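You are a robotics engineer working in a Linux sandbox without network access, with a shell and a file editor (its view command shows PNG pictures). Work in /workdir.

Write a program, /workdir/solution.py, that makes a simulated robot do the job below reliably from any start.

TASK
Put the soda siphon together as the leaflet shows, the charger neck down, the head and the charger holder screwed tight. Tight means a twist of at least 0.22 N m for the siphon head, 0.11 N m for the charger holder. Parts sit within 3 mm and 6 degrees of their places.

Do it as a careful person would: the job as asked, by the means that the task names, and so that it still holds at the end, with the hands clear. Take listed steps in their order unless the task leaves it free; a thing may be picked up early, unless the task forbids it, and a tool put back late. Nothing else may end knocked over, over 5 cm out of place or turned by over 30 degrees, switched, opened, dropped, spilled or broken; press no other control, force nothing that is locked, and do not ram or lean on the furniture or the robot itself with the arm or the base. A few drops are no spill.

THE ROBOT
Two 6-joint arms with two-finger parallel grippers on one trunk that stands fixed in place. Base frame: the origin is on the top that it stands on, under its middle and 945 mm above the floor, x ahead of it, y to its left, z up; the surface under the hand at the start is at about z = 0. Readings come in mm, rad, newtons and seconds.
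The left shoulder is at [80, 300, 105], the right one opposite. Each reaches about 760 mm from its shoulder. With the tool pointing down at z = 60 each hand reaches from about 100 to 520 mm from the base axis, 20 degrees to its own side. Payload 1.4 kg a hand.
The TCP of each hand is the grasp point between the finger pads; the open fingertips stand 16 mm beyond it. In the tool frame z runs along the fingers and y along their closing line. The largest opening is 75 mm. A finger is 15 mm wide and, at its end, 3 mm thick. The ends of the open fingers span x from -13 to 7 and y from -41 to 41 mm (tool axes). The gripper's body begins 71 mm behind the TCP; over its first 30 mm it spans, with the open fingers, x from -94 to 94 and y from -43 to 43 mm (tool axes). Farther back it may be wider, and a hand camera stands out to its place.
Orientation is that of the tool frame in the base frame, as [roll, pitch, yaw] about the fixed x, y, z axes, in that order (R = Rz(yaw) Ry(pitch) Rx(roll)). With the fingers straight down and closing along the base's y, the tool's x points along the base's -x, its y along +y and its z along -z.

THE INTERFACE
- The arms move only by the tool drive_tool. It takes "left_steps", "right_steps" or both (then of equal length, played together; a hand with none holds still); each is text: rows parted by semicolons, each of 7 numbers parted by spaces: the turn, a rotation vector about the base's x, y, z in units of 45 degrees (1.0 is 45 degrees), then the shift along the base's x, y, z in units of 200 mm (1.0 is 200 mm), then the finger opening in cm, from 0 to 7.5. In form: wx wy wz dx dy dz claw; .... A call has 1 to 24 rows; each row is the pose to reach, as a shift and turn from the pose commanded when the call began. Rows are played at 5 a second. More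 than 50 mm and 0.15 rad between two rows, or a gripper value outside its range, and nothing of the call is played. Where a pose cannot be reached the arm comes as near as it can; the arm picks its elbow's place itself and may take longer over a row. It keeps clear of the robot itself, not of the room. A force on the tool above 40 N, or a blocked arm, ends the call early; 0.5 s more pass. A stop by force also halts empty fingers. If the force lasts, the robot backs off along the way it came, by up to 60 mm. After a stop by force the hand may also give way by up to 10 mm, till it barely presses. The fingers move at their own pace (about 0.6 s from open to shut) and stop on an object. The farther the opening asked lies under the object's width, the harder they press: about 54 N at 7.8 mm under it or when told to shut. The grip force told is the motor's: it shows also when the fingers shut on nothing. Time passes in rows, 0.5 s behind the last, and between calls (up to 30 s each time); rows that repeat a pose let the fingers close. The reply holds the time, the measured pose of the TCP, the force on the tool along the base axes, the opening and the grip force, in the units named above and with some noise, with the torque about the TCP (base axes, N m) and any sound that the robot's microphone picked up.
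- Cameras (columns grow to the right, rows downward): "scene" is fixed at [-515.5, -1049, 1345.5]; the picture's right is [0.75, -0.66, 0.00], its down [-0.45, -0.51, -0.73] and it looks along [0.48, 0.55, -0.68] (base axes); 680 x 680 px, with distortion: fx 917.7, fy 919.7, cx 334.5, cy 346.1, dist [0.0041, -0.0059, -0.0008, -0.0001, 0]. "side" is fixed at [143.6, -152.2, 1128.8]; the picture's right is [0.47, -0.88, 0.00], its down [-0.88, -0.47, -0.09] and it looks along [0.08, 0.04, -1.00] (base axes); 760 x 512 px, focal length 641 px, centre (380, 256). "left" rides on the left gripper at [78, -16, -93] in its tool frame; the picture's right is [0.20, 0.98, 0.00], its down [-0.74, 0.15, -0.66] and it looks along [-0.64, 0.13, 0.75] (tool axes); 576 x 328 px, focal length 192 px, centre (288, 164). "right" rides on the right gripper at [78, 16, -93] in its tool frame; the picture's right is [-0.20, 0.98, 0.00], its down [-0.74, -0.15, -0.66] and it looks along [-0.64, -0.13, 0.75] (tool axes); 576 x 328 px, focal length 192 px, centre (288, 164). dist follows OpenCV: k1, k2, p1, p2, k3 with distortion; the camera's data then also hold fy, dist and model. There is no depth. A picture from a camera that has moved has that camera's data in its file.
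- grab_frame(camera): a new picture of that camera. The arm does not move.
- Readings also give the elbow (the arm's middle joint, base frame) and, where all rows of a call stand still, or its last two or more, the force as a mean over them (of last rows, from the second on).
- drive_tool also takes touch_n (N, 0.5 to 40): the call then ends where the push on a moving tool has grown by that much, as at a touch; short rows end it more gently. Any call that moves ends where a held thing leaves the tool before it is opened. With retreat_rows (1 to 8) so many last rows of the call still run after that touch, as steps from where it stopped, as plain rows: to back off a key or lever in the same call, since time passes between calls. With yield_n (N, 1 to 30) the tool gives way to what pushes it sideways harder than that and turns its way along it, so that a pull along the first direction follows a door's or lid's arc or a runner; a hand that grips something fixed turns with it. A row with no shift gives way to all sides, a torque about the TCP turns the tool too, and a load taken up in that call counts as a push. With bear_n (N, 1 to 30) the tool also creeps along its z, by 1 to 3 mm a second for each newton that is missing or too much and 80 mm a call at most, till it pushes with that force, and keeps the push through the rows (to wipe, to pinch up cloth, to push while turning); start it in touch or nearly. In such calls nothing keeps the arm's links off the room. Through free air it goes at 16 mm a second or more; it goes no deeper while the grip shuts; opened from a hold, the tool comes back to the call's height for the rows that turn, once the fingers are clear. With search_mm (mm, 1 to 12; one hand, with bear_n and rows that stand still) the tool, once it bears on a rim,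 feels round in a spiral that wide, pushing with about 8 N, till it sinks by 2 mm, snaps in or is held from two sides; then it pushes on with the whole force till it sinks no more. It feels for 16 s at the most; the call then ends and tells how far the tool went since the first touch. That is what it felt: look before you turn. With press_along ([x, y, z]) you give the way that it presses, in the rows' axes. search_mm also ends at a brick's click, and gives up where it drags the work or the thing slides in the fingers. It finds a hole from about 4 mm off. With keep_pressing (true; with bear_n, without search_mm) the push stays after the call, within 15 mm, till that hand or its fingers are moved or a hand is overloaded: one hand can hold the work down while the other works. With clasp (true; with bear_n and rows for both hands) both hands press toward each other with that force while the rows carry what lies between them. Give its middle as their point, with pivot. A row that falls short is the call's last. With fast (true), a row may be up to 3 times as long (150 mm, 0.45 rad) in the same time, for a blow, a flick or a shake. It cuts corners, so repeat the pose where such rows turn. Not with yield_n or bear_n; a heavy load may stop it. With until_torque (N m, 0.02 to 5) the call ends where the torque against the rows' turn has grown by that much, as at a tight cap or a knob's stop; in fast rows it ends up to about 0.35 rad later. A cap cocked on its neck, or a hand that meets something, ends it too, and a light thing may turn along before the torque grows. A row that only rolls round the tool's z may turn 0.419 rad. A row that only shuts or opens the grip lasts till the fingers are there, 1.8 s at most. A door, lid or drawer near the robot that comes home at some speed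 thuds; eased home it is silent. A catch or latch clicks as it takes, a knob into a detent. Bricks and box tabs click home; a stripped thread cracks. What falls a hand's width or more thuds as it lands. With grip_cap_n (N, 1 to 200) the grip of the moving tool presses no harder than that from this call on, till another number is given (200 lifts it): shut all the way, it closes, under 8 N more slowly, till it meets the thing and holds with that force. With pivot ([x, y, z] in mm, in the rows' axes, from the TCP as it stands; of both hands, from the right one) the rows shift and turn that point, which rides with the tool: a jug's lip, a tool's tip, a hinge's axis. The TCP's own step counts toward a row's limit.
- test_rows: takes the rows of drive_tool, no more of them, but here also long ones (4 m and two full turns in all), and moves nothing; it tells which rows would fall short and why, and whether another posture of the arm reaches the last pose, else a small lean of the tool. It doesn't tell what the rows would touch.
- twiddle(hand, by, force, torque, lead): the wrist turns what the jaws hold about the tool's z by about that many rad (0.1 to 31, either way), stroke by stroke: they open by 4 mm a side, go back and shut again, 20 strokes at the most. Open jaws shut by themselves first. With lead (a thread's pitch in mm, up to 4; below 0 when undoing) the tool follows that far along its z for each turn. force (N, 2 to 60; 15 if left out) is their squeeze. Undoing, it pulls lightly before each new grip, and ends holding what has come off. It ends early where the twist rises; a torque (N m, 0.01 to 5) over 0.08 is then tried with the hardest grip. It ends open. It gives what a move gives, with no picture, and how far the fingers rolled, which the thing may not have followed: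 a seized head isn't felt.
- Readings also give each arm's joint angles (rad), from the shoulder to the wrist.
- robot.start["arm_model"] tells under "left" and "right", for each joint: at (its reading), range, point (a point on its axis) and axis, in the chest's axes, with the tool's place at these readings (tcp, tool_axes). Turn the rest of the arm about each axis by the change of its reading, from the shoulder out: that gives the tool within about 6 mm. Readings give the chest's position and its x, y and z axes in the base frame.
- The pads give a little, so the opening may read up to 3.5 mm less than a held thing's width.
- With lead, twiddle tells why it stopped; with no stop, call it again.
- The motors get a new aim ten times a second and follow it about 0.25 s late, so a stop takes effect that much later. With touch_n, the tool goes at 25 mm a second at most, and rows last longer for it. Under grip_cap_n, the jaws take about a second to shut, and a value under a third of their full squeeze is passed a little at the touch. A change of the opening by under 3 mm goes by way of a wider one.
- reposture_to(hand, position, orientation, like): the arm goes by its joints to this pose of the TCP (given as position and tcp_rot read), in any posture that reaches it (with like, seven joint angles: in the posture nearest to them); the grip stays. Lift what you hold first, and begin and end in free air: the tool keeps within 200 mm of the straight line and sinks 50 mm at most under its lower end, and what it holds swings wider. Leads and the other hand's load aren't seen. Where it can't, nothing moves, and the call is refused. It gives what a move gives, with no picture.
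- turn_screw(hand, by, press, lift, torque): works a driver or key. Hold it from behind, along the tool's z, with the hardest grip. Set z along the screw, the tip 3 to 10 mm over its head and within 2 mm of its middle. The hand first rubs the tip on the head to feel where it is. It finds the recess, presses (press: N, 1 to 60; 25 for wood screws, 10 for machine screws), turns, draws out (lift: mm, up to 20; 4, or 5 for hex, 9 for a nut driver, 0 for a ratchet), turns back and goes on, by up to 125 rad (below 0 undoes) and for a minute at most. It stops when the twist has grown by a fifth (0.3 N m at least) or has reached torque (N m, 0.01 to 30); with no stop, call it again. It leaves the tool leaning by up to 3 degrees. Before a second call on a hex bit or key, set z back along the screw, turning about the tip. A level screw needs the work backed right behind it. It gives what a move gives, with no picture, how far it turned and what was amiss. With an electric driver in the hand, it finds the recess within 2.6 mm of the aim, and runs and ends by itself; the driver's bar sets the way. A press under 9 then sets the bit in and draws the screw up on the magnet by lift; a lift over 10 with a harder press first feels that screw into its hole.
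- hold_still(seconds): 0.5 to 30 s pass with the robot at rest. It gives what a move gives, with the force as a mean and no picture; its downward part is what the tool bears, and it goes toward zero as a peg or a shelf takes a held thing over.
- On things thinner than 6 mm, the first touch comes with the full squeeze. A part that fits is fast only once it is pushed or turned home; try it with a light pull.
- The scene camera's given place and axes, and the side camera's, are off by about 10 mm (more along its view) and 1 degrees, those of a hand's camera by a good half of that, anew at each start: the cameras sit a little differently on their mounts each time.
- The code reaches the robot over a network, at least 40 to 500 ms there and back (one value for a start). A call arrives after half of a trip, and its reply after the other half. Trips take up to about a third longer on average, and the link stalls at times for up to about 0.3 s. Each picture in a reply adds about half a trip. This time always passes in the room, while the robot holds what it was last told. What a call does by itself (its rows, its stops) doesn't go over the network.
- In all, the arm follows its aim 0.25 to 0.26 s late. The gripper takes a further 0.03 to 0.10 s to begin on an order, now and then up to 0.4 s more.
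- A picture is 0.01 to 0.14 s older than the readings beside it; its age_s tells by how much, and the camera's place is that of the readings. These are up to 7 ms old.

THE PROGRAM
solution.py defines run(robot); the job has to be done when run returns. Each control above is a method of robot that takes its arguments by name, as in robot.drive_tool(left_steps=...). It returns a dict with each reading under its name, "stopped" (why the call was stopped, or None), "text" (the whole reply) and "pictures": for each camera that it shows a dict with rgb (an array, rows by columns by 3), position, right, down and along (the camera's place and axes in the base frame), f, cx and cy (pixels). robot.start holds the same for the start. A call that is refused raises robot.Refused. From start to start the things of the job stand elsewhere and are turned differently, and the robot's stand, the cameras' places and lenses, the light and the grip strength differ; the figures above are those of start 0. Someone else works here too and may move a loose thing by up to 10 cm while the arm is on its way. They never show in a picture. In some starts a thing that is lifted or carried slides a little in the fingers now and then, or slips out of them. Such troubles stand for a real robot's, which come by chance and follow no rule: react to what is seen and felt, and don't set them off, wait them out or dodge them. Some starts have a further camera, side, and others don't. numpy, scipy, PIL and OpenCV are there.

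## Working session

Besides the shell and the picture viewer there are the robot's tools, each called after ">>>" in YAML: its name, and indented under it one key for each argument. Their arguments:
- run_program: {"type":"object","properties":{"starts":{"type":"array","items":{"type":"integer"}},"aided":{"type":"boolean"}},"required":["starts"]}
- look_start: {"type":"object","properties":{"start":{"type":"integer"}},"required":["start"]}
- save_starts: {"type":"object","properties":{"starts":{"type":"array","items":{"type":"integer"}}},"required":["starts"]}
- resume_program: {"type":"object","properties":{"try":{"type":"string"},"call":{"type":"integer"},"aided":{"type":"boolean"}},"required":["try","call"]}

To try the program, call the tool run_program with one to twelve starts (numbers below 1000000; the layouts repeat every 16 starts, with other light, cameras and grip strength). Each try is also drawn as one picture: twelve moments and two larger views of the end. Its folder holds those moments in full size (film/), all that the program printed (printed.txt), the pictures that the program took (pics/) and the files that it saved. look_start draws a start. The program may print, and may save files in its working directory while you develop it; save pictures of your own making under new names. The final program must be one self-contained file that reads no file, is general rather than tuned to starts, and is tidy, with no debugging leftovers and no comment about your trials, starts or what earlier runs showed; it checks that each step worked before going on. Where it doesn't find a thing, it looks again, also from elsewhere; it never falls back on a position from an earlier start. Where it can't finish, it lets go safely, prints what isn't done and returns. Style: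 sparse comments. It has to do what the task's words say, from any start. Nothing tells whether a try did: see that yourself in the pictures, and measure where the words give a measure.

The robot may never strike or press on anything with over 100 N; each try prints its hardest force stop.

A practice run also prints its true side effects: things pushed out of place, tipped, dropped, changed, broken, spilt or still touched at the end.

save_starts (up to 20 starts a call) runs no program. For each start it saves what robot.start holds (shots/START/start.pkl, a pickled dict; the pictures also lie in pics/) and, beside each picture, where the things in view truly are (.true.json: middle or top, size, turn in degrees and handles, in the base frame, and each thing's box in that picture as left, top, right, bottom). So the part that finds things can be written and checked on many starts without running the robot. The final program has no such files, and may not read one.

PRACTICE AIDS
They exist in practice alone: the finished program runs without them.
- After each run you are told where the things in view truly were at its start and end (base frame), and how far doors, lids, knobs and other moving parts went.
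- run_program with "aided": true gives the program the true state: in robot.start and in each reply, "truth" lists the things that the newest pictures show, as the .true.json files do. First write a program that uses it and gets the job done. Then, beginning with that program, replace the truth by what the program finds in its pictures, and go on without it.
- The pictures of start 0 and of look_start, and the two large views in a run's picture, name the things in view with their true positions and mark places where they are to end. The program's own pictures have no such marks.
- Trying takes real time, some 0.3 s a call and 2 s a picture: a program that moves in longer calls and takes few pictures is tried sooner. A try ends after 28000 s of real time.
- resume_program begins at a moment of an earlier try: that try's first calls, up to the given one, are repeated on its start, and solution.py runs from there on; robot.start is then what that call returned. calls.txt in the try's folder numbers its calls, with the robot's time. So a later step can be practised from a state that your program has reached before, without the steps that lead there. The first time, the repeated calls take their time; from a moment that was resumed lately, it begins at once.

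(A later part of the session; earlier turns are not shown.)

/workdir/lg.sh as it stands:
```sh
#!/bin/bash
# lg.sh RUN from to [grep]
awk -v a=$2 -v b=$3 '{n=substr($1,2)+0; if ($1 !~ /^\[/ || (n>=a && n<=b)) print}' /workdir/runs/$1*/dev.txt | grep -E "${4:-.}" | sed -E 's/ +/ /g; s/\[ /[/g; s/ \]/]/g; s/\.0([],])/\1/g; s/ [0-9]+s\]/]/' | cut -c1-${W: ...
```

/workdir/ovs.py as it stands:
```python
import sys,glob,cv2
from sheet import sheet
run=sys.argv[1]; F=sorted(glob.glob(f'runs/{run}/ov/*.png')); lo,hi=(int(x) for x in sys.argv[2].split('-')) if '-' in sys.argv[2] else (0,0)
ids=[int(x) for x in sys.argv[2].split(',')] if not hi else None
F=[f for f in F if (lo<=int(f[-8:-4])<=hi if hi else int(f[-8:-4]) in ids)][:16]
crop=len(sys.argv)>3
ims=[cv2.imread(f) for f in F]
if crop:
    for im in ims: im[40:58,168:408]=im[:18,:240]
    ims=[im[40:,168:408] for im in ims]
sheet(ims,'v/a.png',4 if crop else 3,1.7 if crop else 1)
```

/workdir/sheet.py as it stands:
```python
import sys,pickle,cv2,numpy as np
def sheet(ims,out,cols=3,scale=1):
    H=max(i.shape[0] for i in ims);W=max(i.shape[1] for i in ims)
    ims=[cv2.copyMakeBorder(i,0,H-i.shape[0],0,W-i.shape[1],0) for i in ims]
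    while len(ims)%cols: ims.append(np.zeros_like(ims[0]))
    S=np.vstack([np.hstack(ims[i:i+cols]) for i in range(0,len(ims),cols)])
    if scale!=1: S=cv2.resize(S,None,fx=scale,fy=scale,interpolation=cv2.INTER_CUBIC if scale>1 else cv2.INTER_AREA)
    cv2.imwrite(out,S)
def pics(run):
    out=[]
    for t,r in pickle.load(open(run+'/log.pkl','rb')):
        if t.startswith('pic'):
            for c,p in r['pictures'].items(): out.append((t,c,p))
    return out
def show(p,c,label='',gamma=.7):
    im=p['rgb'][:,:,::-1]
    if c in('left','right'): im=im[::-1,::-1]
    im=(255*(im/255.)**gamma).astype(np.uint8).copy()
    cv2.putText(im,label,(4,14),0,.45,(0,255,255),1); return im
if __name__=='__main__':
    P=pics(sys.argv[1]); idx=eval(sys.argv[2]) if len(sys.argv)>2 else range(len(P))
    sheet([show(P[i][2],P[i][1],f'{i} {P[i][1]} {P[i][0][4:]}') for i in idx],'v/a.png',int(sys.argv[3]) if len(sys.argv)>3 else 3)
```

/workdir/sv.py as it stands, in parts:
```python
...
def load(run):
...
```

View /workdir/v/a.png

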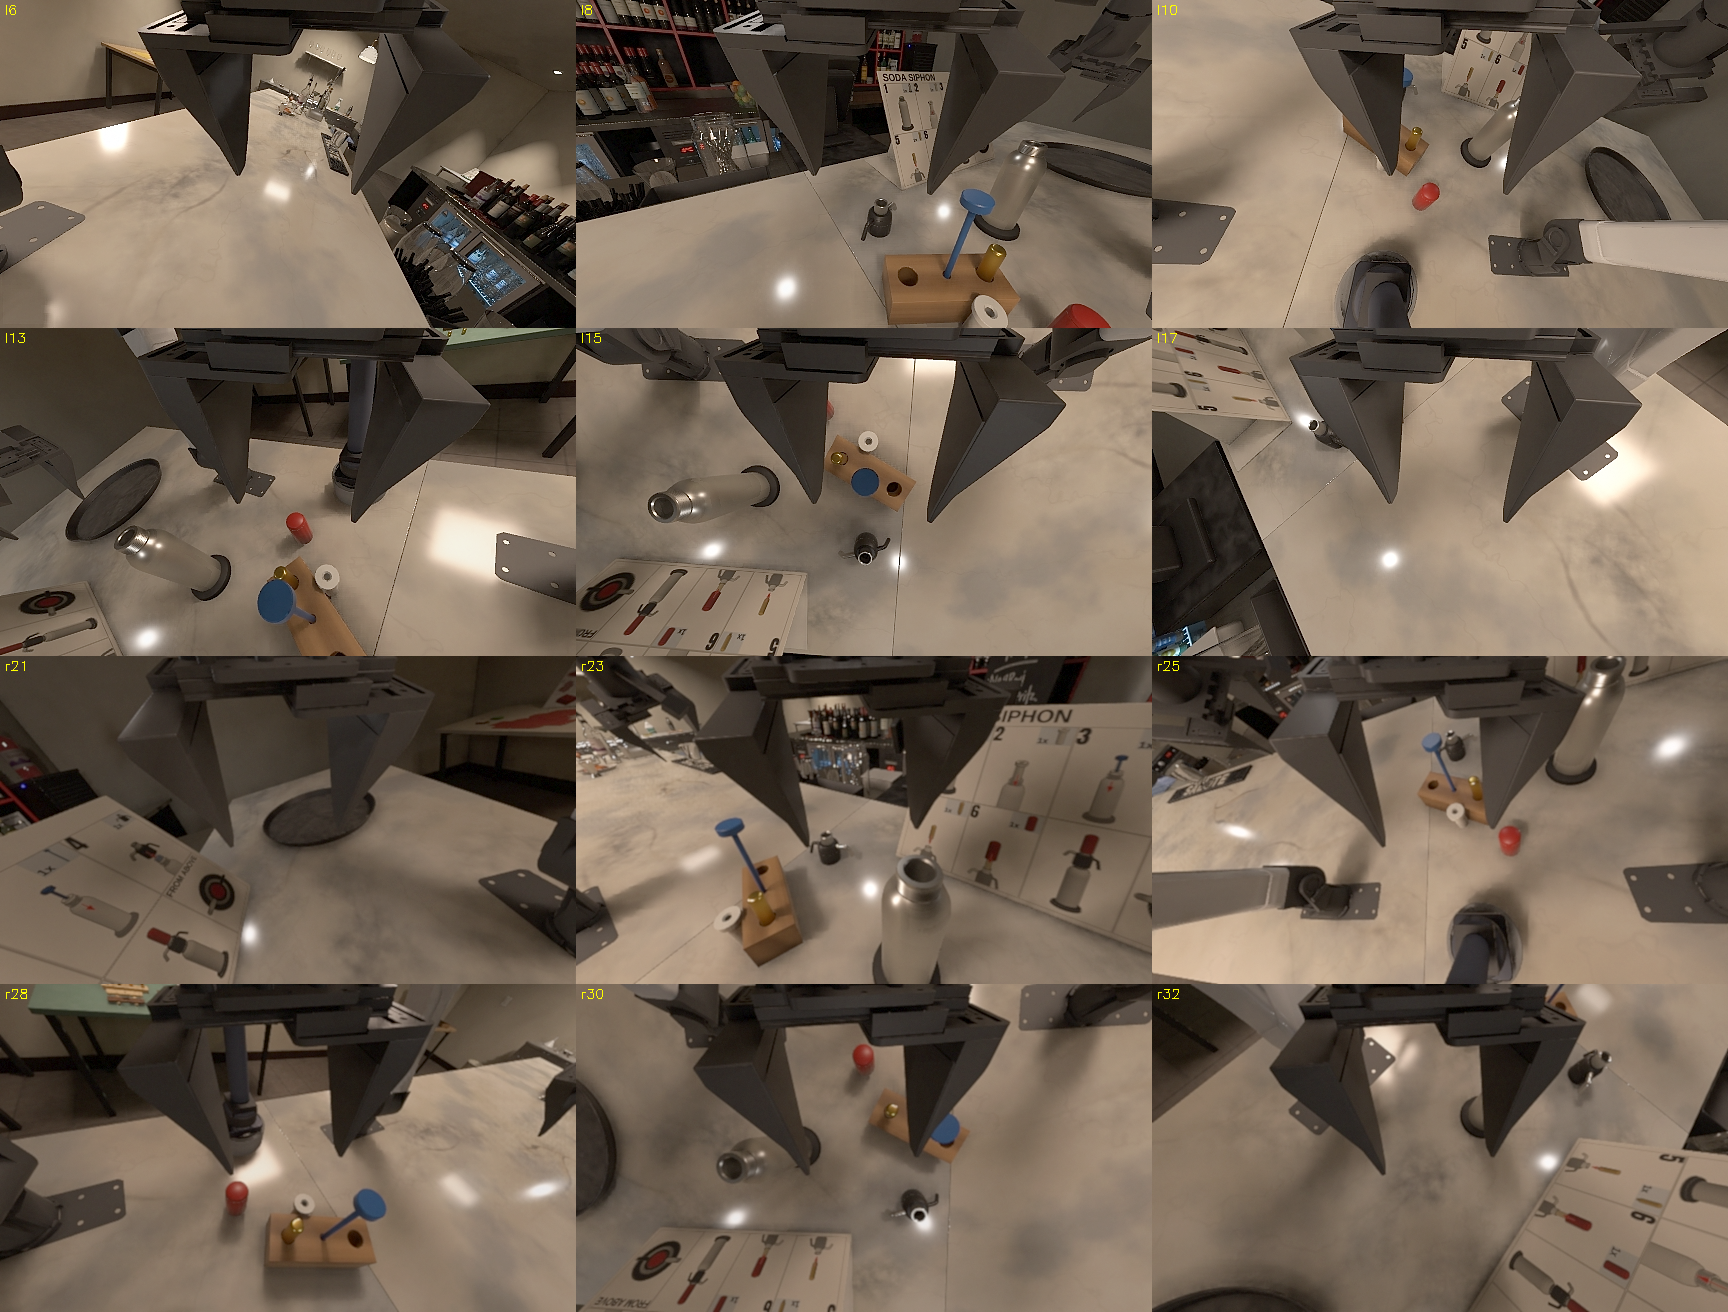

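```bash
cd /workdir && cat x1.py | tail -22; cat x2.py; grep -l riser runs/0{07,08,09,10,11,12}*/dev.txt; grep -h "OFFSET" runs/0{08,09,10,11,12}*/dev.txt | cut -c1-90 | head -50; python3 - <<'E'
import pickle,glob,collections
c=collections.Counter()
for f in glob.glob('runs/01[0-3]*/log.pkl')+glob.glob('runs/00[4-9]*/log.pkl'):
    try:
        for x in pickle.load(open(f,'rb')):
            r=x[-1]
            if r.get('stopped'): c[r['stopped'][:200]]+=1
    except Exception as e: print(f,e)
print(c)
E
```

```text
    tilt=np.arctan2(-part.axis[0],-part.axis[2]); a=span(np.pi,5*DEG); R=slanted(level(a),tilt)
    q,room=inverse(b.at(top+15)-R@part.p,R,arm.side); room=np.minimum(room,inverse(b.at(top-30)-R@part.p,R,arm.side)[1])
    i=(np.minimum(room,.3)-.1*np.abs(q[:,5])).argmax() if az is None else np.abs(a-az).argmin(); w.dev.say('over',a[i]/DEG,room[i])
    w.travel(arm,inverse(*over(w,arm,top+25,R[i]),arm.side)[0]); w.look(arm,part,b)
    w.travel(o,w.viewpoint(o,b.at(top+5),[200,230],[5,15],lambda ray,q:-4*(ray@level(a[i]))**2,b)); w.look(o,b,part)
    for h in hs:
        w.glide(arm,*over(w,arm,top+h),step=8); part.shown=(max(-h+2,-1),999); w.look(arm,part,b); w.look(o,b,part)
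        w.dev.say('OFFSET',part.at(max(-h,0))-b.at(top),part.pose()[1][:2]/DEG)
def main(dev):
    w=Rig(dev); spy(w,dev); aided(w,dev); L,Rt=w.arms
    for a in w.arms: w.calibrate(a,dev.start['pictures'][a.name]); w.rise(a)
    for a in w.arms: w.park(a)
    for a in w.arms:
        w.travel(a,w.viewpoint(a,w.bottle.at(120),[260],[25,35],None,w.bottle)); w.look(a,*w.loose()); w.park(a)
    pick(w,L,w.sleeve,57,[30],15,40)
    bring(w,L,[10,4,4,-10,-38])
    drop(w,L,50); w.nudge(L,-40*L.pose()[1][:,2]); w.sleeve.shown=(50,999); w.look(L,w.bottle,w.sleeve); w.look(Rt,w.bottle,w.sleeve); report(dev,'sleeve','bottle')
    z=dev.T['sleeve']['foot_top_z'][0]; w.bottle.shape=w.bottle.hull=w.bottle.shape.topped(SLEEVE,z); w.sleeve.p=None; w.park(Rt)
    pick(w,L,w.riser,166,[52],20,70)
    bring(w,L,[10,4,4,-10,-50,-100,-148])
    drop(w,L,50); w.nudge(L,-40*L.pose()[1][:,2]); w.riser.shown=(158,999); w.look(L,w.bottle,w.riser); w.look(Rt,w.bottle,w.riser); report(dev,'riser','sleeve','bottle')
    w.park(L); w.park(Rt)
def main(dev):
    w=Rig(dev); spy(w,dev); aided(w,dev); L,Rt=w.arms
    for a in w.arms: w.calibrate(a,dev.start['pictures'][a.name]); w.rise(a)
    for a in w.arms: w.park(a)
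    for a in w.arms:
        w.travel(a,w.viewpoint(a,w.bottle.at(120),[260],[25,35],None,w.bottle)); w.look(a,*w.loose()); w.park(a)
    pick(w,L,w.sleeve,57,[30],15,40)
    bring(w,L,[10,4,4,-10,-38])
    drop(w,L,50); w.nudge(L,-40*L.pose()[1][:,2]); w.sleeve.shown=(50,999); w.look(L,w.bottle,w.sleeve); w.look(Rt,w.bottle,w.sleeve); report(dev,'sleeve','bottle')
    z=130.3; w.bottle.shape=w.bottle.hull=w.bottle.shape.topped(SLEEVE,z); w.sleeve.p=None; w.park(Rt)
    pick(w,L,w.riser,166,[52],20,70)
    bring(w,L,[10,4,4,-10,-50,-100,-148])
    drop(w,L,50); w.nudge(L,-40*L.pose()[1][:,2]); w.riser.shown=(158,999); w.look(L,w.bottle,w.riser); w.look(Rt,w.bottle,w.riser); report(dev,'riser','sleeve','bottle')
    w.park(L); w.park(Rt)
    w.bottle.shape=w.bottle.hull=w.bottle.shape.topped(RISER,29); w.riser.p=None
    pick(w,Rt,w.head,66.5,[42],40,40,3)
    bring(w,Rt,[10,4,4,-6,-12],az=90*DEG)
    for i in range(7):
        w.nudge(Rt,-2.5*UP); w.look(Rt,w.head)
runs/007_start25/dev.txt
runs/008_start25/dev.txt
[30 81s] OFFSET [1.4 3.1 5.3] [ 0.7 -0.7]
[33 88s] OFFSET [1.9 1.9 4.5] [0.1 0. ]
[36 93s] OFFSET [0.1 0.2 3.6] [0.2 0.1]
[39 100s] OFFSET [-0.5  0.1 -0.8] [0.  0.1]
[42 108s] OFFSET [-0.4 -0.2  0.8] [-0.4 -0.2]
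[69 175s] OFFSET [-3.1 -0.3  5. ] [ 1.6 -1. ]
[72 183s] OFFSET [-1.1 -1.3  5. ] [0.2 0.1]
[75 193s] OFFSET [-1.3 -1.3  2.7] [ 0.3 -0.2]
[78 204s] OFFSET [-0.8 -0.5  0.6] [-0.2  0.2]
[81 220s] OFFSET [-0.6 -1.5 -1.3] [ 0.3 -0.1]
[84 235s] OFFSET [0.7 0.5 2.9] [-0.3 -0.2]
[87 248s] OFFSET [ 0.4  1.6 -1.7] [-0.2 -0.2]
[114 337s] OFFSET [-3.7  1.6  8.4] [0.2 0.8]
[117 345s] OFFSET [ 0.6 -1.2  3.1] [-0.3  0.7]
[120 352s] OFFSET [1.  0.4 3.1] [-0.3 -0. ]
[123 358s] OFFSET [0.5 0.2 0.1] [-0.3 -0. ]
[126 365s] OFFSET [-0.7 -0.6 -0.3] [0.1 0.3]
[122 62s] OFFSET [ 0.1 -0.9  8.3] [0.1 0.6]
[125 69s] OFFSET [-0.4  0.   3.5] [-0.3  0.3]
[128 77s] OFFSET [-0.   0.3  3.4] [-0.  -0.1]
[131 86s] OFFSET [0.6 0.8 1.2] [-0.2 -0.2]
[134 93s] OFFSET [-0.3 -0.3  2.4] [-0.2 -0.1]
[144 197s] OFFSET [ 1.3  0.8 14.6] [-0.9  0.1]
[150 213s] OFFSET [0.7 0.3 3.3] [-0.2  0.1]
[156 227s] OFFSET [ 0.6 -0.9  7.3] [-0.4  0.1]
[162 245s] OFFSET [-0.6  1.2 -0.9] [ 0.1 -0.2]
[166 260s] OFFSET [-1.4 -1.2  3.4] [-0.1 -0. ]
Counter({'stopped in row 19 (right hand): the held thing left the tool; the commanded pose is now the measured one': 2, 'stopped in row 1 (right hand): the held thing left the tool; the commanded pose is now the measured one': 2, 'stopped in row 5 (right hand): the held thing left the tool; the commanded pose is now the measured one': 1, 'stopped in row 13 (right hand): the held thing left the tool; the commanded pose is now the measured one': 1, 'stopped in row 16 (right hand): the held thing left the tool; the commanded pose is now the measured one': 1, 'stopped in row 21 (right hand): the held thing left the tool; the commanded pose is now the measured one': 1, 'stopped in row 11 (left hand): the arm was blocked (hand on something outside); the commanded pose is now the measured one': 1,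 'stopped in row 19 (left hand): the arm was blocked (hand on something outside); the commanded pose is now the measured one': 1, 'stopped in row 4 (right hand): the held thing left the tool; the commanded pose is now the measured one': 1})
```

```bash
cd /workdir && ./lg.sh 008 60 92; python3 ovs.py 008_start25 64-80
```

```text
[60] see l riser True q0.87 n133 shift [0.6 -0.5 0.9] rot [-0.6 -3.3 0.] est [341.1 180.8 91.1] [-2.2 0.8] true [338, 183, 91] 0 -119.0
[61] drive l 7 d [-2.3 0.8 70.1] w0 P [334.2 186.7 233.8] F [-0.5 -0.6 -1.5] T [0, -0.05, 0.01] g 27.6 16.1 
[62] see l riser True q0.85 n121 shift [-2. 0.3 0.3] rot [-0.4 -1.4 0.] est [337.7 183.1 158.4] [-2.3 0.8] true [336, 184, 159] 0 -121.0
[62] over -45.0 0.17886800652819534
[63] drive l 9 d [-14.8 -163.2 142.7] w21 P [320.1 24.6 379.7] F [-1.1 1.8 -4.] T [-0.01, -0.02, 0.02] g 27.6 17.1 
[64] see l riser True q0.87 n124 shift [1.5 -1.4 0.4] rot [-0.9 -1.3 -0.] est [318.2 19.7 302.6] [-1.2 0.8] true [318, 20, 304] 2 -142.0
[64] see l bottle False q0.00 n0 shift [-1. 3. -1.9] rot [0. -0. -0.] est [317.4 21.2 95.2] [0.1 -0.1] true [317, 21, 90] 0 40.0
[65] drive r 10 d [-0.6 288. -103.6] w50 P [282.8 -39.5 204.5] F [0. -0.7 -0.4] T [-0.01, 0.06, 0] g 75.0 0.0 
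[66] see r bottle True q0.84 n192 shift [-1. 0.2 -0.] rot [0.9 -0.5 -0.] est [317.4 21.1 95.2] [0.1 -0.1] true [317, 21, 90] 0 40.0
[66] see r riser True q0.83 n40 shift [-3.6 0.9 2.5] rot [2.2 2.7 0.] est [315.2 21.2 304.5] [0.3 -0.1] true [318, 20, 304] 2 -142.0
[67] drive l 3 d [1.4 0.3 -20.] w0 P [322. 22.8 356.7] F [1.3 -1.6 3.] T [0.03, 0.04, 0.01] g 27.6 16.5 
[68] see l riser True q0.86 n122 shift [1.7 -1.5 -0.2] rot [-0.4 -0.6 0.] est [316.7 20. 281.1] [0.9 -0.6] true [318, 18, 279] 3 -142.0
[68] see l bottle False q0.00 n0 shift [-1.9 3.6 -0.2] rot [0. -0. -0.] est [317.3 21.3 95.2] [-0. -0.] true [317, 21, 90] 0 40.0
[69] see r bottle True q0.83 n194 shift [-0. -0.2 -0.6] rot [0.4 -1. -0.] est [317.3 21.3 95.1] [-0.1 -0.1] true [317, 21, 90] 0 40.0
[69] see r riser True q0.77 n60 shift [-1.6 -1.5 -1.1] rot [0.9 1.1 -0.] est [316.4 19.4 279.7] [1.6 -1.] true [318, 18, 279] 3 -142.0
[69] OFFSET [-3.1 -0.3 5.] [1.6 -1.]
[70] drive l 1 d [-1.6 3.3 -1.1] w2 P [320.2 25.9 355.7] F [0.7 -1.9 2.6] T [0.06, 0.06, 0.04] g 27.6 16.4 
[71] see l riser True q0.85 n122 shift [2.3 -2. -0.7] rot [-0. -0.2 0.] est [316.8 20.6 278.8] [0. 0.1] true [318, 20, 279] 1 -142.0
[71] see l bottle False q0.00 n0 shift [-2.3 2.4 -0.3] rot [0. -0. -0.] est [317.3 21.3 95.1] [-0.1 -0.] true [317, 21, 90] 0 40.0
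[72] see r bottle True q0.85 n194 shift [0.1 -0.1 -0.1] rot [0.4 -1. 0.] est [317.2 21.3 95.1] [-0.1 -0.] true [317, 21, 90] 0 40.0
[72] see r riser True q0.79 n59 shift [-1.5 -1.5 1.2] rot [0.4 0.3 -0.] est [316.3 20.1 279.7] [0.2 0.1] true [318, 20, 279] 1 -142.0
[72] OFFSET [-1.1 -1.3 5.] [0.2 0.1]
[73] drive l 1 d [0.4 1. -1.] w0 P [320. 25.7 353.5] F [1.7 -0.5 2.3] T [0.03, -0.02, -0.01] g 27.6 16.4 
[74] see l riser True q0.85 n122 shift [2.1 -1.8 -0.6] rot [-0.1 -0.2 -0.] est [316.6 20. 277.7] [0. -0.1] true [319, 20, 277] 1 -142.0
[74] see l bottle False q0.00 n0 shift [-3.5 0.5 -0.3] rot [0. -0. -0.] est [317.3 21.3 95.1] [-0.1 -0.] true [317, 21, 90] 0 40.0
[75] see r bottle True q0.84 n182 shift [-0.2 0.2 0.] rot [0.4 -0.8 0.] est [317.3 21.3 95.1] [-0.2 -0.] true [317, 21, 90] 0 40.0
[75] see r riser True q0.78 n62 shift [-1.5 -1. -0.1] rot [0.3 0.4 0.] est [316. 19.7 277.4] [0.3 -0.2] true [319, 20, 277] 1 -142.0
[75] OFFSET [-1.3 -1.3 2.7] [0.3 -0.2]
[76] drive l 2 d [0.5 1.9 -12.8] w0 P [319.6 28. 341.7] F [0.9 -2. 3.] T [-0.07, 0.06, 0.01] g 27.6 16.5 
[77] see l riser True q0.84 n125 shift [1.6 -1.3 0.2] rot [-0.3 -0.3 0.] est [316.3 21.4 266.] [-0.3 0.3] true [318, 21, 265] 1 -143.0
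[77] see l bottle False q0.00 n0 shift [-4.6 -0.7 -0.1] rot [0. -0. -0.] est [317.3 21.3 95.1] [-0.2 -0.] true [317, 21, 90] 0 40.0
[78] see r bottle True q0.84 n189 shift [0. 0.2 0.3] rot [0.3 -0.7 0.] est [317.3 21.3 95.1] [-0.2 -0.] true [317, 21, 90] 0 40.0
[78] see r riser True q0.75 n58 shift [-1.2 -1.3 -0.] rot [0.2 0.2 0.] est [315.9 20.9 265.4] [-0.2 0.2] true [318, 21, 265] 1 -143.0
[78] OFFSET [-0.8 -0.5 0.6] [-0.2 0.2]
[79] drive l 6 d [1.2 0.3 -40.8] w0 P [320.5 27.2 300.5] F [0.5 -2.3 2.] T [0.04, 0.04, 0.01] g 27.6 16.1 
[80] see l riser True q0.87 n134 shift [1.8 -1.5 -0.6] rot [-0.2 -0.1 0.] est [317.2 20.3 224.3] [0.1 0.] true [319, 21, 224] 1 -143.0
[80] see l bottle False q0.00 n0 shift [-5.6 -2.9 -1.9] rot [0. -0. -0.] est [317.3 21.3 95.1] [-0.2 -0.] true [317, 21, 90] 0 40.0
[81] see r bottle True q0.83 n188 shift [0.3 0.2 0.3] rot [0.3 -0.7 0.] est [317.3 21.2 95.1] [-0.2 -0.] true [317, 21, 90] 0 40.0
[81] see r riser True q0.72 n60 shift [-2.3 -2.5 0.] rot [0.2 0.2 -0.] est [316.5 19.7 223.4] [0.3 -0.1] true [319, 21, 224] 1 -143.0
[81] OFFSET [-0.6 -1.5 -1.3] [0.3 -0.1]
[82] drive l 7 d [0.2 1.8 -48.9] w0 P [319.7 28.5 253.7] F [1. -1.6 1.9] T [-0.02, 0.03, -0.03] g 27.6 16.0 
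[83] see l riser True q0.87 n100 shift [2.5 -2.2 -0.4] rot [-0.1 -0. 0.] est [316. 19.7 177.3] [0.2 0.4] true [318, 22, 177] 1 -143.0
[83] see l bottle True q0.63 n91 shift [-0.4 -3.1 -1.2] rot [-1.5 0.8 -0.] est [317.3 21.2 95.1] [-0.2 0.] true [317, 21, 90] 0 40.0
[84] see r bottle True q0.84 n182 shift [0.4 0.1 0.5] rot [0.3 -0.6 0.] est [317.3 21.2 95.1] [-0.2 -0.] true [317, 21, 90] 0 40.0
[84] see r riser True q0.73 n64 shift [1.3 -0.5 -0.5] rot [0. 0.1 0.] est [317.8 21.7 177.6] [-0.3 -0.2] true [318, 22, 177] 1 -143.0
[84] OFFSET [0.7 0.5 2.9] [-0.3 -0.2]
[85] drive l 7 d [-0.2 0.1 -51.] w0 P [319.7 28.9 201.5] F [0. -3.1 1.5] T [0.02, 0.06, 0.01] g 27.6 15.9 
[86] see l riser True q0.77 n42 shift [-1.3 0.8 -0.1] rot [0.2 -0.1 0.] est [318.5 21.5 125.1] [-0.4 -0.] true [318, 22, 125] 0 -143.0
[86] see l bottle True q0.65 n125 shift [0.7 -1.6 -0.3] rot [-0.3 0.3 -0.] est [317.4 21.1 95.] [-0.1 0.1] true [317, 21, 90] 0 40.0
[87] see r bottle True q0.84 n185 shift [0.2 -0.1 0.1] rot [0.4 -0.7 0.] est [317.4 21.1 95.] [-0.1 0.1] true [317, 21, 90] 0 40.0
[87] see r riser True q0.52 n29 shift [-0.3 0.5 -1.2] rot [-0. 0.4 0.] est [317.8 23.1 124.9] [-0.2 -0.2] true [318, 22, 125] 0 -143.0
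[87] OFFSET [0.4 1.6 -1.7] [-0.2 -0.2]
[88] drive l 2 d [0. 0. 0.] w0 P [321.5 31.1 200.9] F [0.3 0. 0.1] T [0.01, 0, 0.02] g 50.2 0.1 
[89] drive l 2 d [-22.2 21.4 25.2] w0 P [301.6 55.3 224.] F [1.5 0.1 0.2] T [-0.03, -0.02, 0] g 50.2 0.1 
[90] see l bottle True q0.62 n131 shift [-1.8 -1.9 0.] rot [-0.6 0. -0.] est [317.3 21.1 95.] [-0.1 0.1] true [317, 21, 90] 0 40.0
[90] see l riser True q0.89 n45 shift [0.7 -0.9 -11.2] rot [-1.1 -1. -0.] est [317.2 23.3 114.5] [-0.8 0.3] true [318, 22, 114] 0 -143.0
[91] see r bottle True q0.83 n170 shift [2.4 -1.9 0.6] rot [0.3 -0.7 0.] est [317.3 21.2 95.2] [-0.1 0.1] true [317, 21, 90] 0 40.0
[91] see r riser True q0.63 n26 shift [2.3 -2.8 -1.8] rot [-1.5 0.7 -0.] est [319.2 20.9 113.4] [-0.4 0.4] true [318, 22, 114] 0 -143.0
[92] TRUE ('riser', [318, 22, 114], [29, 199], 0, -143.0) ('sleeve', [318, 22, 160], [130, 189], 0, -169.0) ('bottle', [317, 21, 90], [0, 180], 0, 40.0)
```

View /workdir/v/a.png

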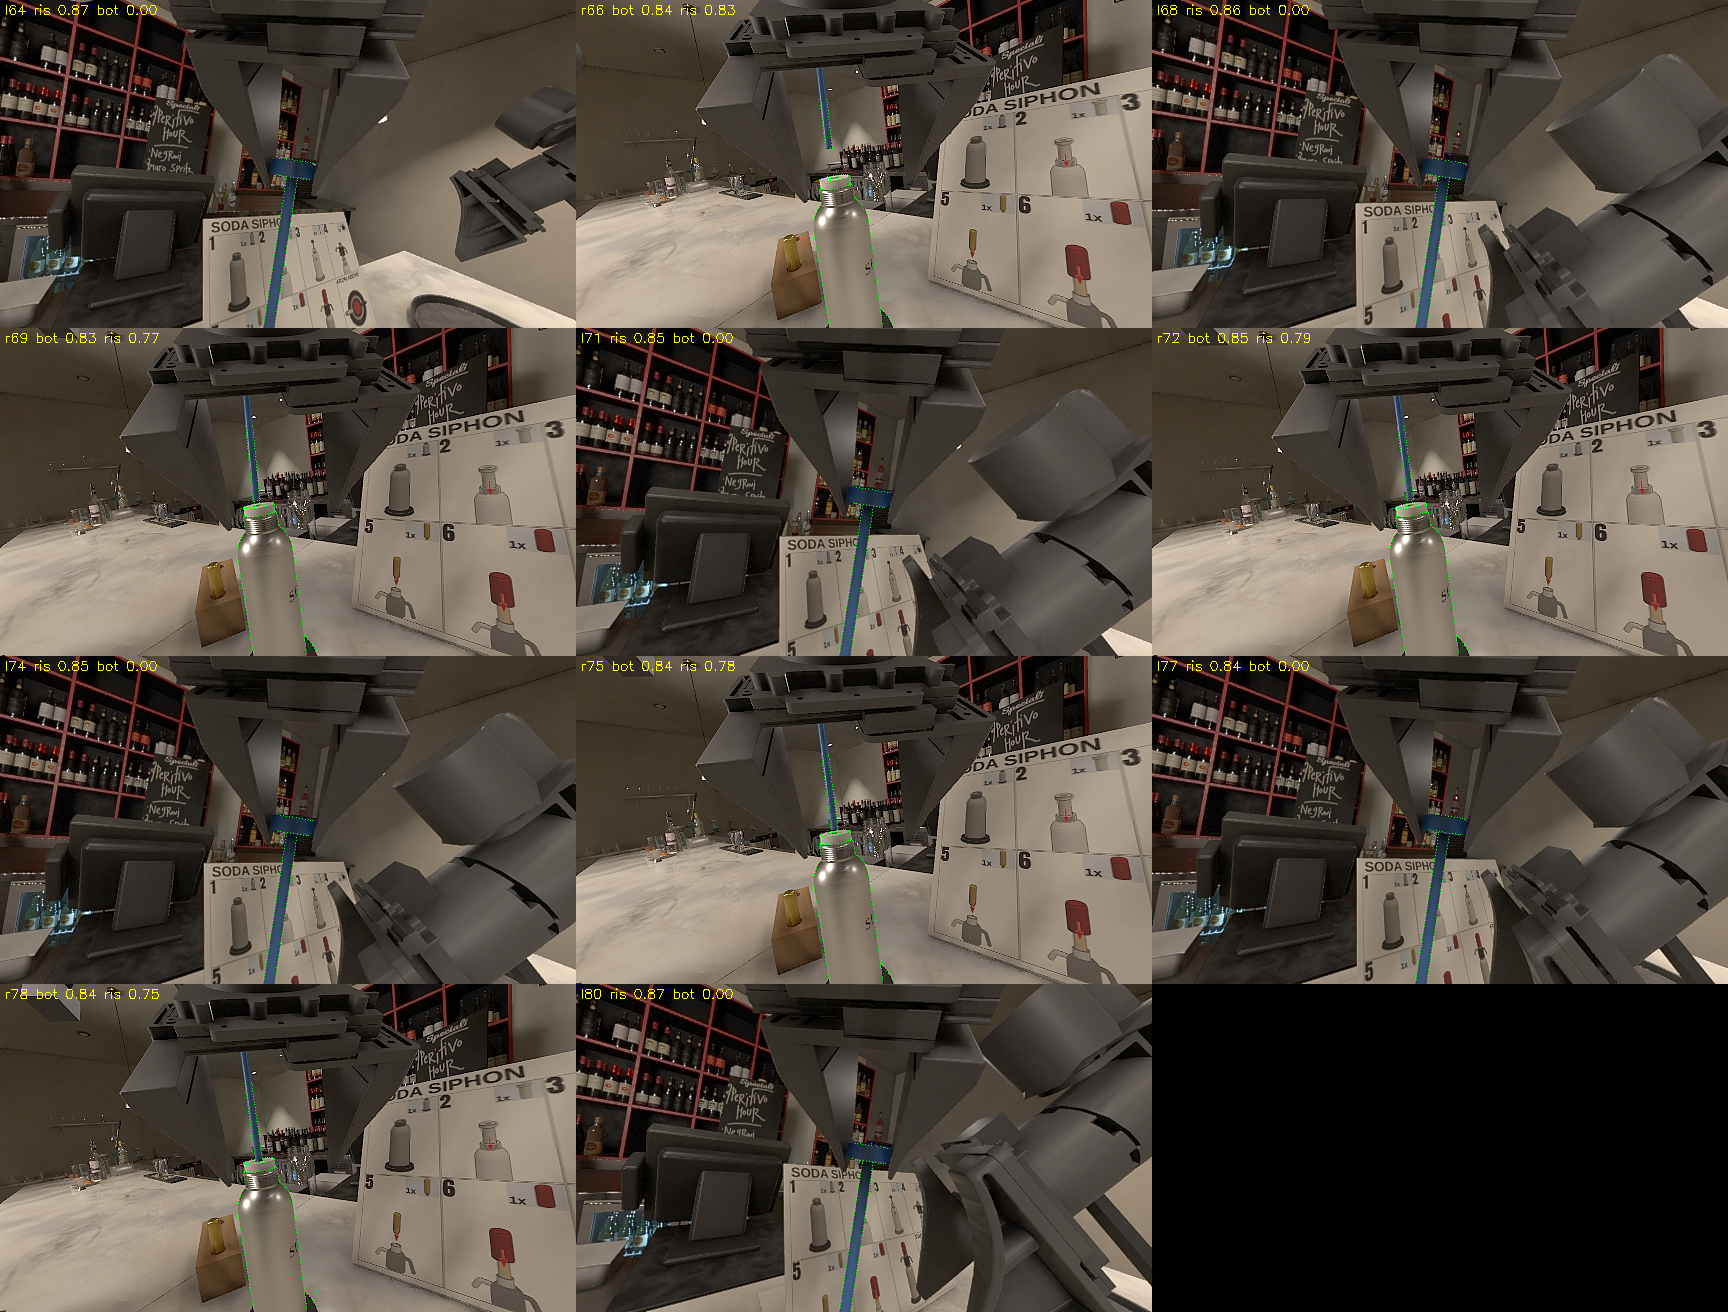

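```bash
cd /workdir && for r in 013_start25 013_start57 013_start89; do echo $r; grep -E "see r (head|holder)|WENT" runs/$r/dev.txt | awk '/WENT/{print "  |" last} /see/{match($0,/est \[[^]]*\]/); a=substr($0,RSTART,RLENGTH); match($0,/true \[[^]]*\]/); last=$5 " " a " " substr($0,RSTART,RLENGTH)}' | sed -E 's/ +/ /g' | head -22; done; grep -l "VARIANT 20 0.25" runs/013*/dev.txt; ./lg.sh 013_start73 14 34 drive
```

```text
013_start25
 |head est [320. 21.9 201.1] true [314.0, 22.0, 208.0]
 |head est [319.9 21.1 201.1] true [320.0, 23.0, 207.0]
 |head est [320.2 21.6 201.2] true [318.0, 18.0, 207.0]
 |head est [320.9 23. 201.3] true [314.0, 22.0, 206.0]
 |head est [320.6 21.6 201.2] true [320.0, 23.0, 205.0]
 |head est [321.4 23. 201.3] true [318.0, 18.0, 205.0]
 |head est [320.1 22.5 200.8] true [314.0, 22.0, 204.0]
 |head est [320.1 23.2 200.7] true [320.0, 23.0, 203.0]
 |head est [319.7 21.8 200.6] true [319.0, 18.0, 203.0]
 |head est [318.1 19.6 200.4] true [317.0, 17.0, 203.0]
 |head est [314.8 16.9 199.9] true [312.0, 14.0, 204.0]
 |holder est [317.6 17.9 264. ] true [317.0, 19.0, 261.0]
 |holder est [317.7 17.5 263.7] true [317.0, 19.0, 261.0]
 |holder est [317.7 17. 263.5] true [317.0, 19.0, 260.0]
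 |holder est [317.8 16.7 263.3] true [317.0, 19.0, 260.0]
 |holder est [317.8 16.3 263. ] true [317.0, 19.0, 259.0]
 |holder est [317.8 16. 262.7] true [317.0, 19.0, 259.0]
 |holder est [317.8 15.7 262.5] true [317.0, 19.0, 258.0]
 |holder est [317.9 15.3 262.2] true [317.0, 19.0, 258.0]
 |holder est [317.9 15.2 261.9] true [317.0, 19.0, 257.0]
 |holder est [317.7 15. 261.6] true [317.0, 19.0, 257.0]
 |holder est [317.4 15. 261.3] true [317.0, 19.0, 257.0]
013_start57
 |head est [319.5 22.1 205.7] true [314.0, 22.0, 208.0]
 |head est [320. 22.9 205.5] true [320.0, 23.0, 207.0]
 |head est [319.4 22.5 205.2] true [318.0, 18.0, 207.0]
 |head est [319.4 21.5 205.6] true [314.0, 22.0, 206.0]
 |head est [320. 22.7 205.2] true [320.0, 23.0, 205.0]
 |head est [319.3 21.3 205.3] true [318.0, 18.0, 205.0]
 |head est [319.5 20.8 205.3] true [314.0, 22.0, 204.0]
 |head est [319.6 20.4 205.2] true [320.0, 23.0, 203.0]
 |head est [319.4 21.8 204.6] true [318.0, 18.0, 203.0]
 |head est [317.2 21.5 203.9] true [315.0, 17.0, 203.0]
 |head est [316.5 21.6 203.5] true [314.0, 16.0, 203.0]
 |holder est [314.1 18.2 263.9] true [314.0, 19.0, 261.0]
 |holder est [314.1 17.8 263.8] true [314.0, 19.0, 261.0]
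 |holder est [314.2 17.4 263.6] true [314.0, 19.0, 260.0]
 |holder est [314.2 17.1 263.4] true [314.0, 19.0, 260.0]
 |holder est [314.3 16.8 263.2] true [314.0, 19.0, 259.0]
 |holder est [314.3 16.5 262.9] true [314.0, 19.0, 259.0]
 |holder est [314.3 16.2 262.8] true [315.0, 18.0, 258.0]
 |holder est [314.2 16. 262.4] true [314.0, 18.0, 258.0]
 |holder est [312.9 15.9 262. ] true [311.0, 19.0, 257.0]
 |holder est [309.8 15.4 261.7] true [303.0, 18.0, 257.0]
 |holder est [307.6 14.7 261.4] true [303.0, 17.0, 257.0]
013_start89
 |head est [317.8 22. 207.3] true [314.0, 22.0, 208.0]
 |head est [318.4 22.7 207.3] true [319.0, 23.0, 207.0]
 |head est [318.2 22.9 207.1] true [317.0, 17.0, 207.0]
 |head est [318.4 22.7 207. ] true [314.0, 22.0, 206.0]
 |head est [318.5 22.6 207. ] true [320.0, 23.0, 205.0]
 |head est [318.9 23.2 206.9] true [317.0, 18.0, 205.0]
 |head est [319. 24.8 206.5] true [314.0, 22.0, 204.0]
 |head est [317. 23.1 206. ] true [319.0, 23.0, 203.0]
 |head est [316.8 21.2 205.9] true [318.0, 18.0, 203.0]
 |head est [315.4 18.5 205. ] true [316.0, 16.0, 203.0]
 |head est [316.3 18.7 204.6] true [317.0, 17.0, 203.0]
 |holder est [319.1 15.8 264. ] true [317.0, 19.0, 261.0]
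 |holder est [319.3 15.5 263.8] true [317.0, 19.0, 261.0]
 |holder est [319.4 15.1 263.7] true [317.0, 19.0, 260.0]
 |holder est [319.4 14.8 263.5] true [317.0, 19.0, 260.0]
 |holder est [319.3 14.5 263.3] true [317.0, 19.0, 259.0]
 |holder est [319.3 14.5 263. ] true [317.0, 18.0, 258.0]
 |holder est [319.2 14.4 262.7] true [318.0, 18.0, 258.0]
 |holder est [319.3 14.3 262.4] true [318.0, 18.0, 257.0]
 |holder est [319.3 14.1 262.3] true [318.0, 18.0, 257.0]
 |holder est [318.1 13.4 262. ] true [315.0, 18.0, 258.0]
runs/013_start73/dev.txt
[14] drive l 1 d [0.1 -1.6 1.8] w0 P [309.4 44. 106.7] F [0.4 0.8 -0.3] T [0.02, 0.03, 0] g 74.9 0.1 
[16] drive l 3 d [9.7 -19.4 1.2] w0 P [318.5 24.6 110.7] F [-1.8 1.5 0.1] T [0.01, 0.01, -0.05] g 74.9 0.0 
[18] drive l 2 d [0. 0. 0.] w0 {'grip_cap_n': 40} P [319.4 24.1 109.8] F [-0.5 0.5 1.] T [-0.07, -0.05, -0.05] g 56.1 32.6 
[20] drive l 2 d [0.6 -0.1 14.8] w0 P [318.5 25.5 111.] F [1.8 -2. -3.4] T [-0.04, -0.14, -0.07] g 56.1 32.3 
[21] drive l 5 d [34.5 -54.3 -9.5] w2 P [352.1 -27.4 111.5] F [-3.4 3.9 1.2] T [0.16, -0.04, 0] g 56.0 32.0 
[23] drive l 4 d [-0.9 2.2 -17.8] w0 P [353.2 -29.9 110.4] F [-2.5 2.6 3.7] T [0.15, 0.18, -0.04] g 56.0 31.0 
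[25] drive l 2 d [0. 0. 0.] w0 P [353.3 -29.7 101.3] F [-1.1 -0.4 -0.1] T [-0.05, 0, -0.06] g 75.0 0.0 
[26] drive l 2 d [0. 0. 0.] w0 P [353.3 -29.8 101.3] F [-0.8 0.4 0.2] T [0.01, -0.02, -0.01] g 75.0 0.0 
[27] drive l 2 d [-26. 52.2 2.4] w1 P [328.3 22.1 97.9] F [1.5 -1.7 -1.6] T [-0.01, 0.02, 0.06] g 75.0 0.1 
[29] drive l 18 d [-47.6 308.2 196.9] w76 P [281.2 328. 296.7] F [0. 0.8 -0.1] T [-0.03, 0.02, 0.01] g 75.0 0.0 
[30] drive r 10 d [21. 182. -123.4] w63 P [302.3 -146.7 180.3] F [-0.5 -0.2 -0.3] T [-0.03, 0.02, -0.04] g 74.9 0.1 
[32] drive r 9 d [-172.2 58.6 -49.5] w40 P [130. -85.8 130.2] F [-0.3 -1.3 -1.2] T [0, -0.02, 0.03] g 74.9 0.1 
[34] drive r 7 d [-10.4 15.3 -45.1] w1 P [120.3 -70. 86.2] F [0.6 -0.2 1.6] T [-0.05, -0.01, 0.02] g 74.9 0.1 
```

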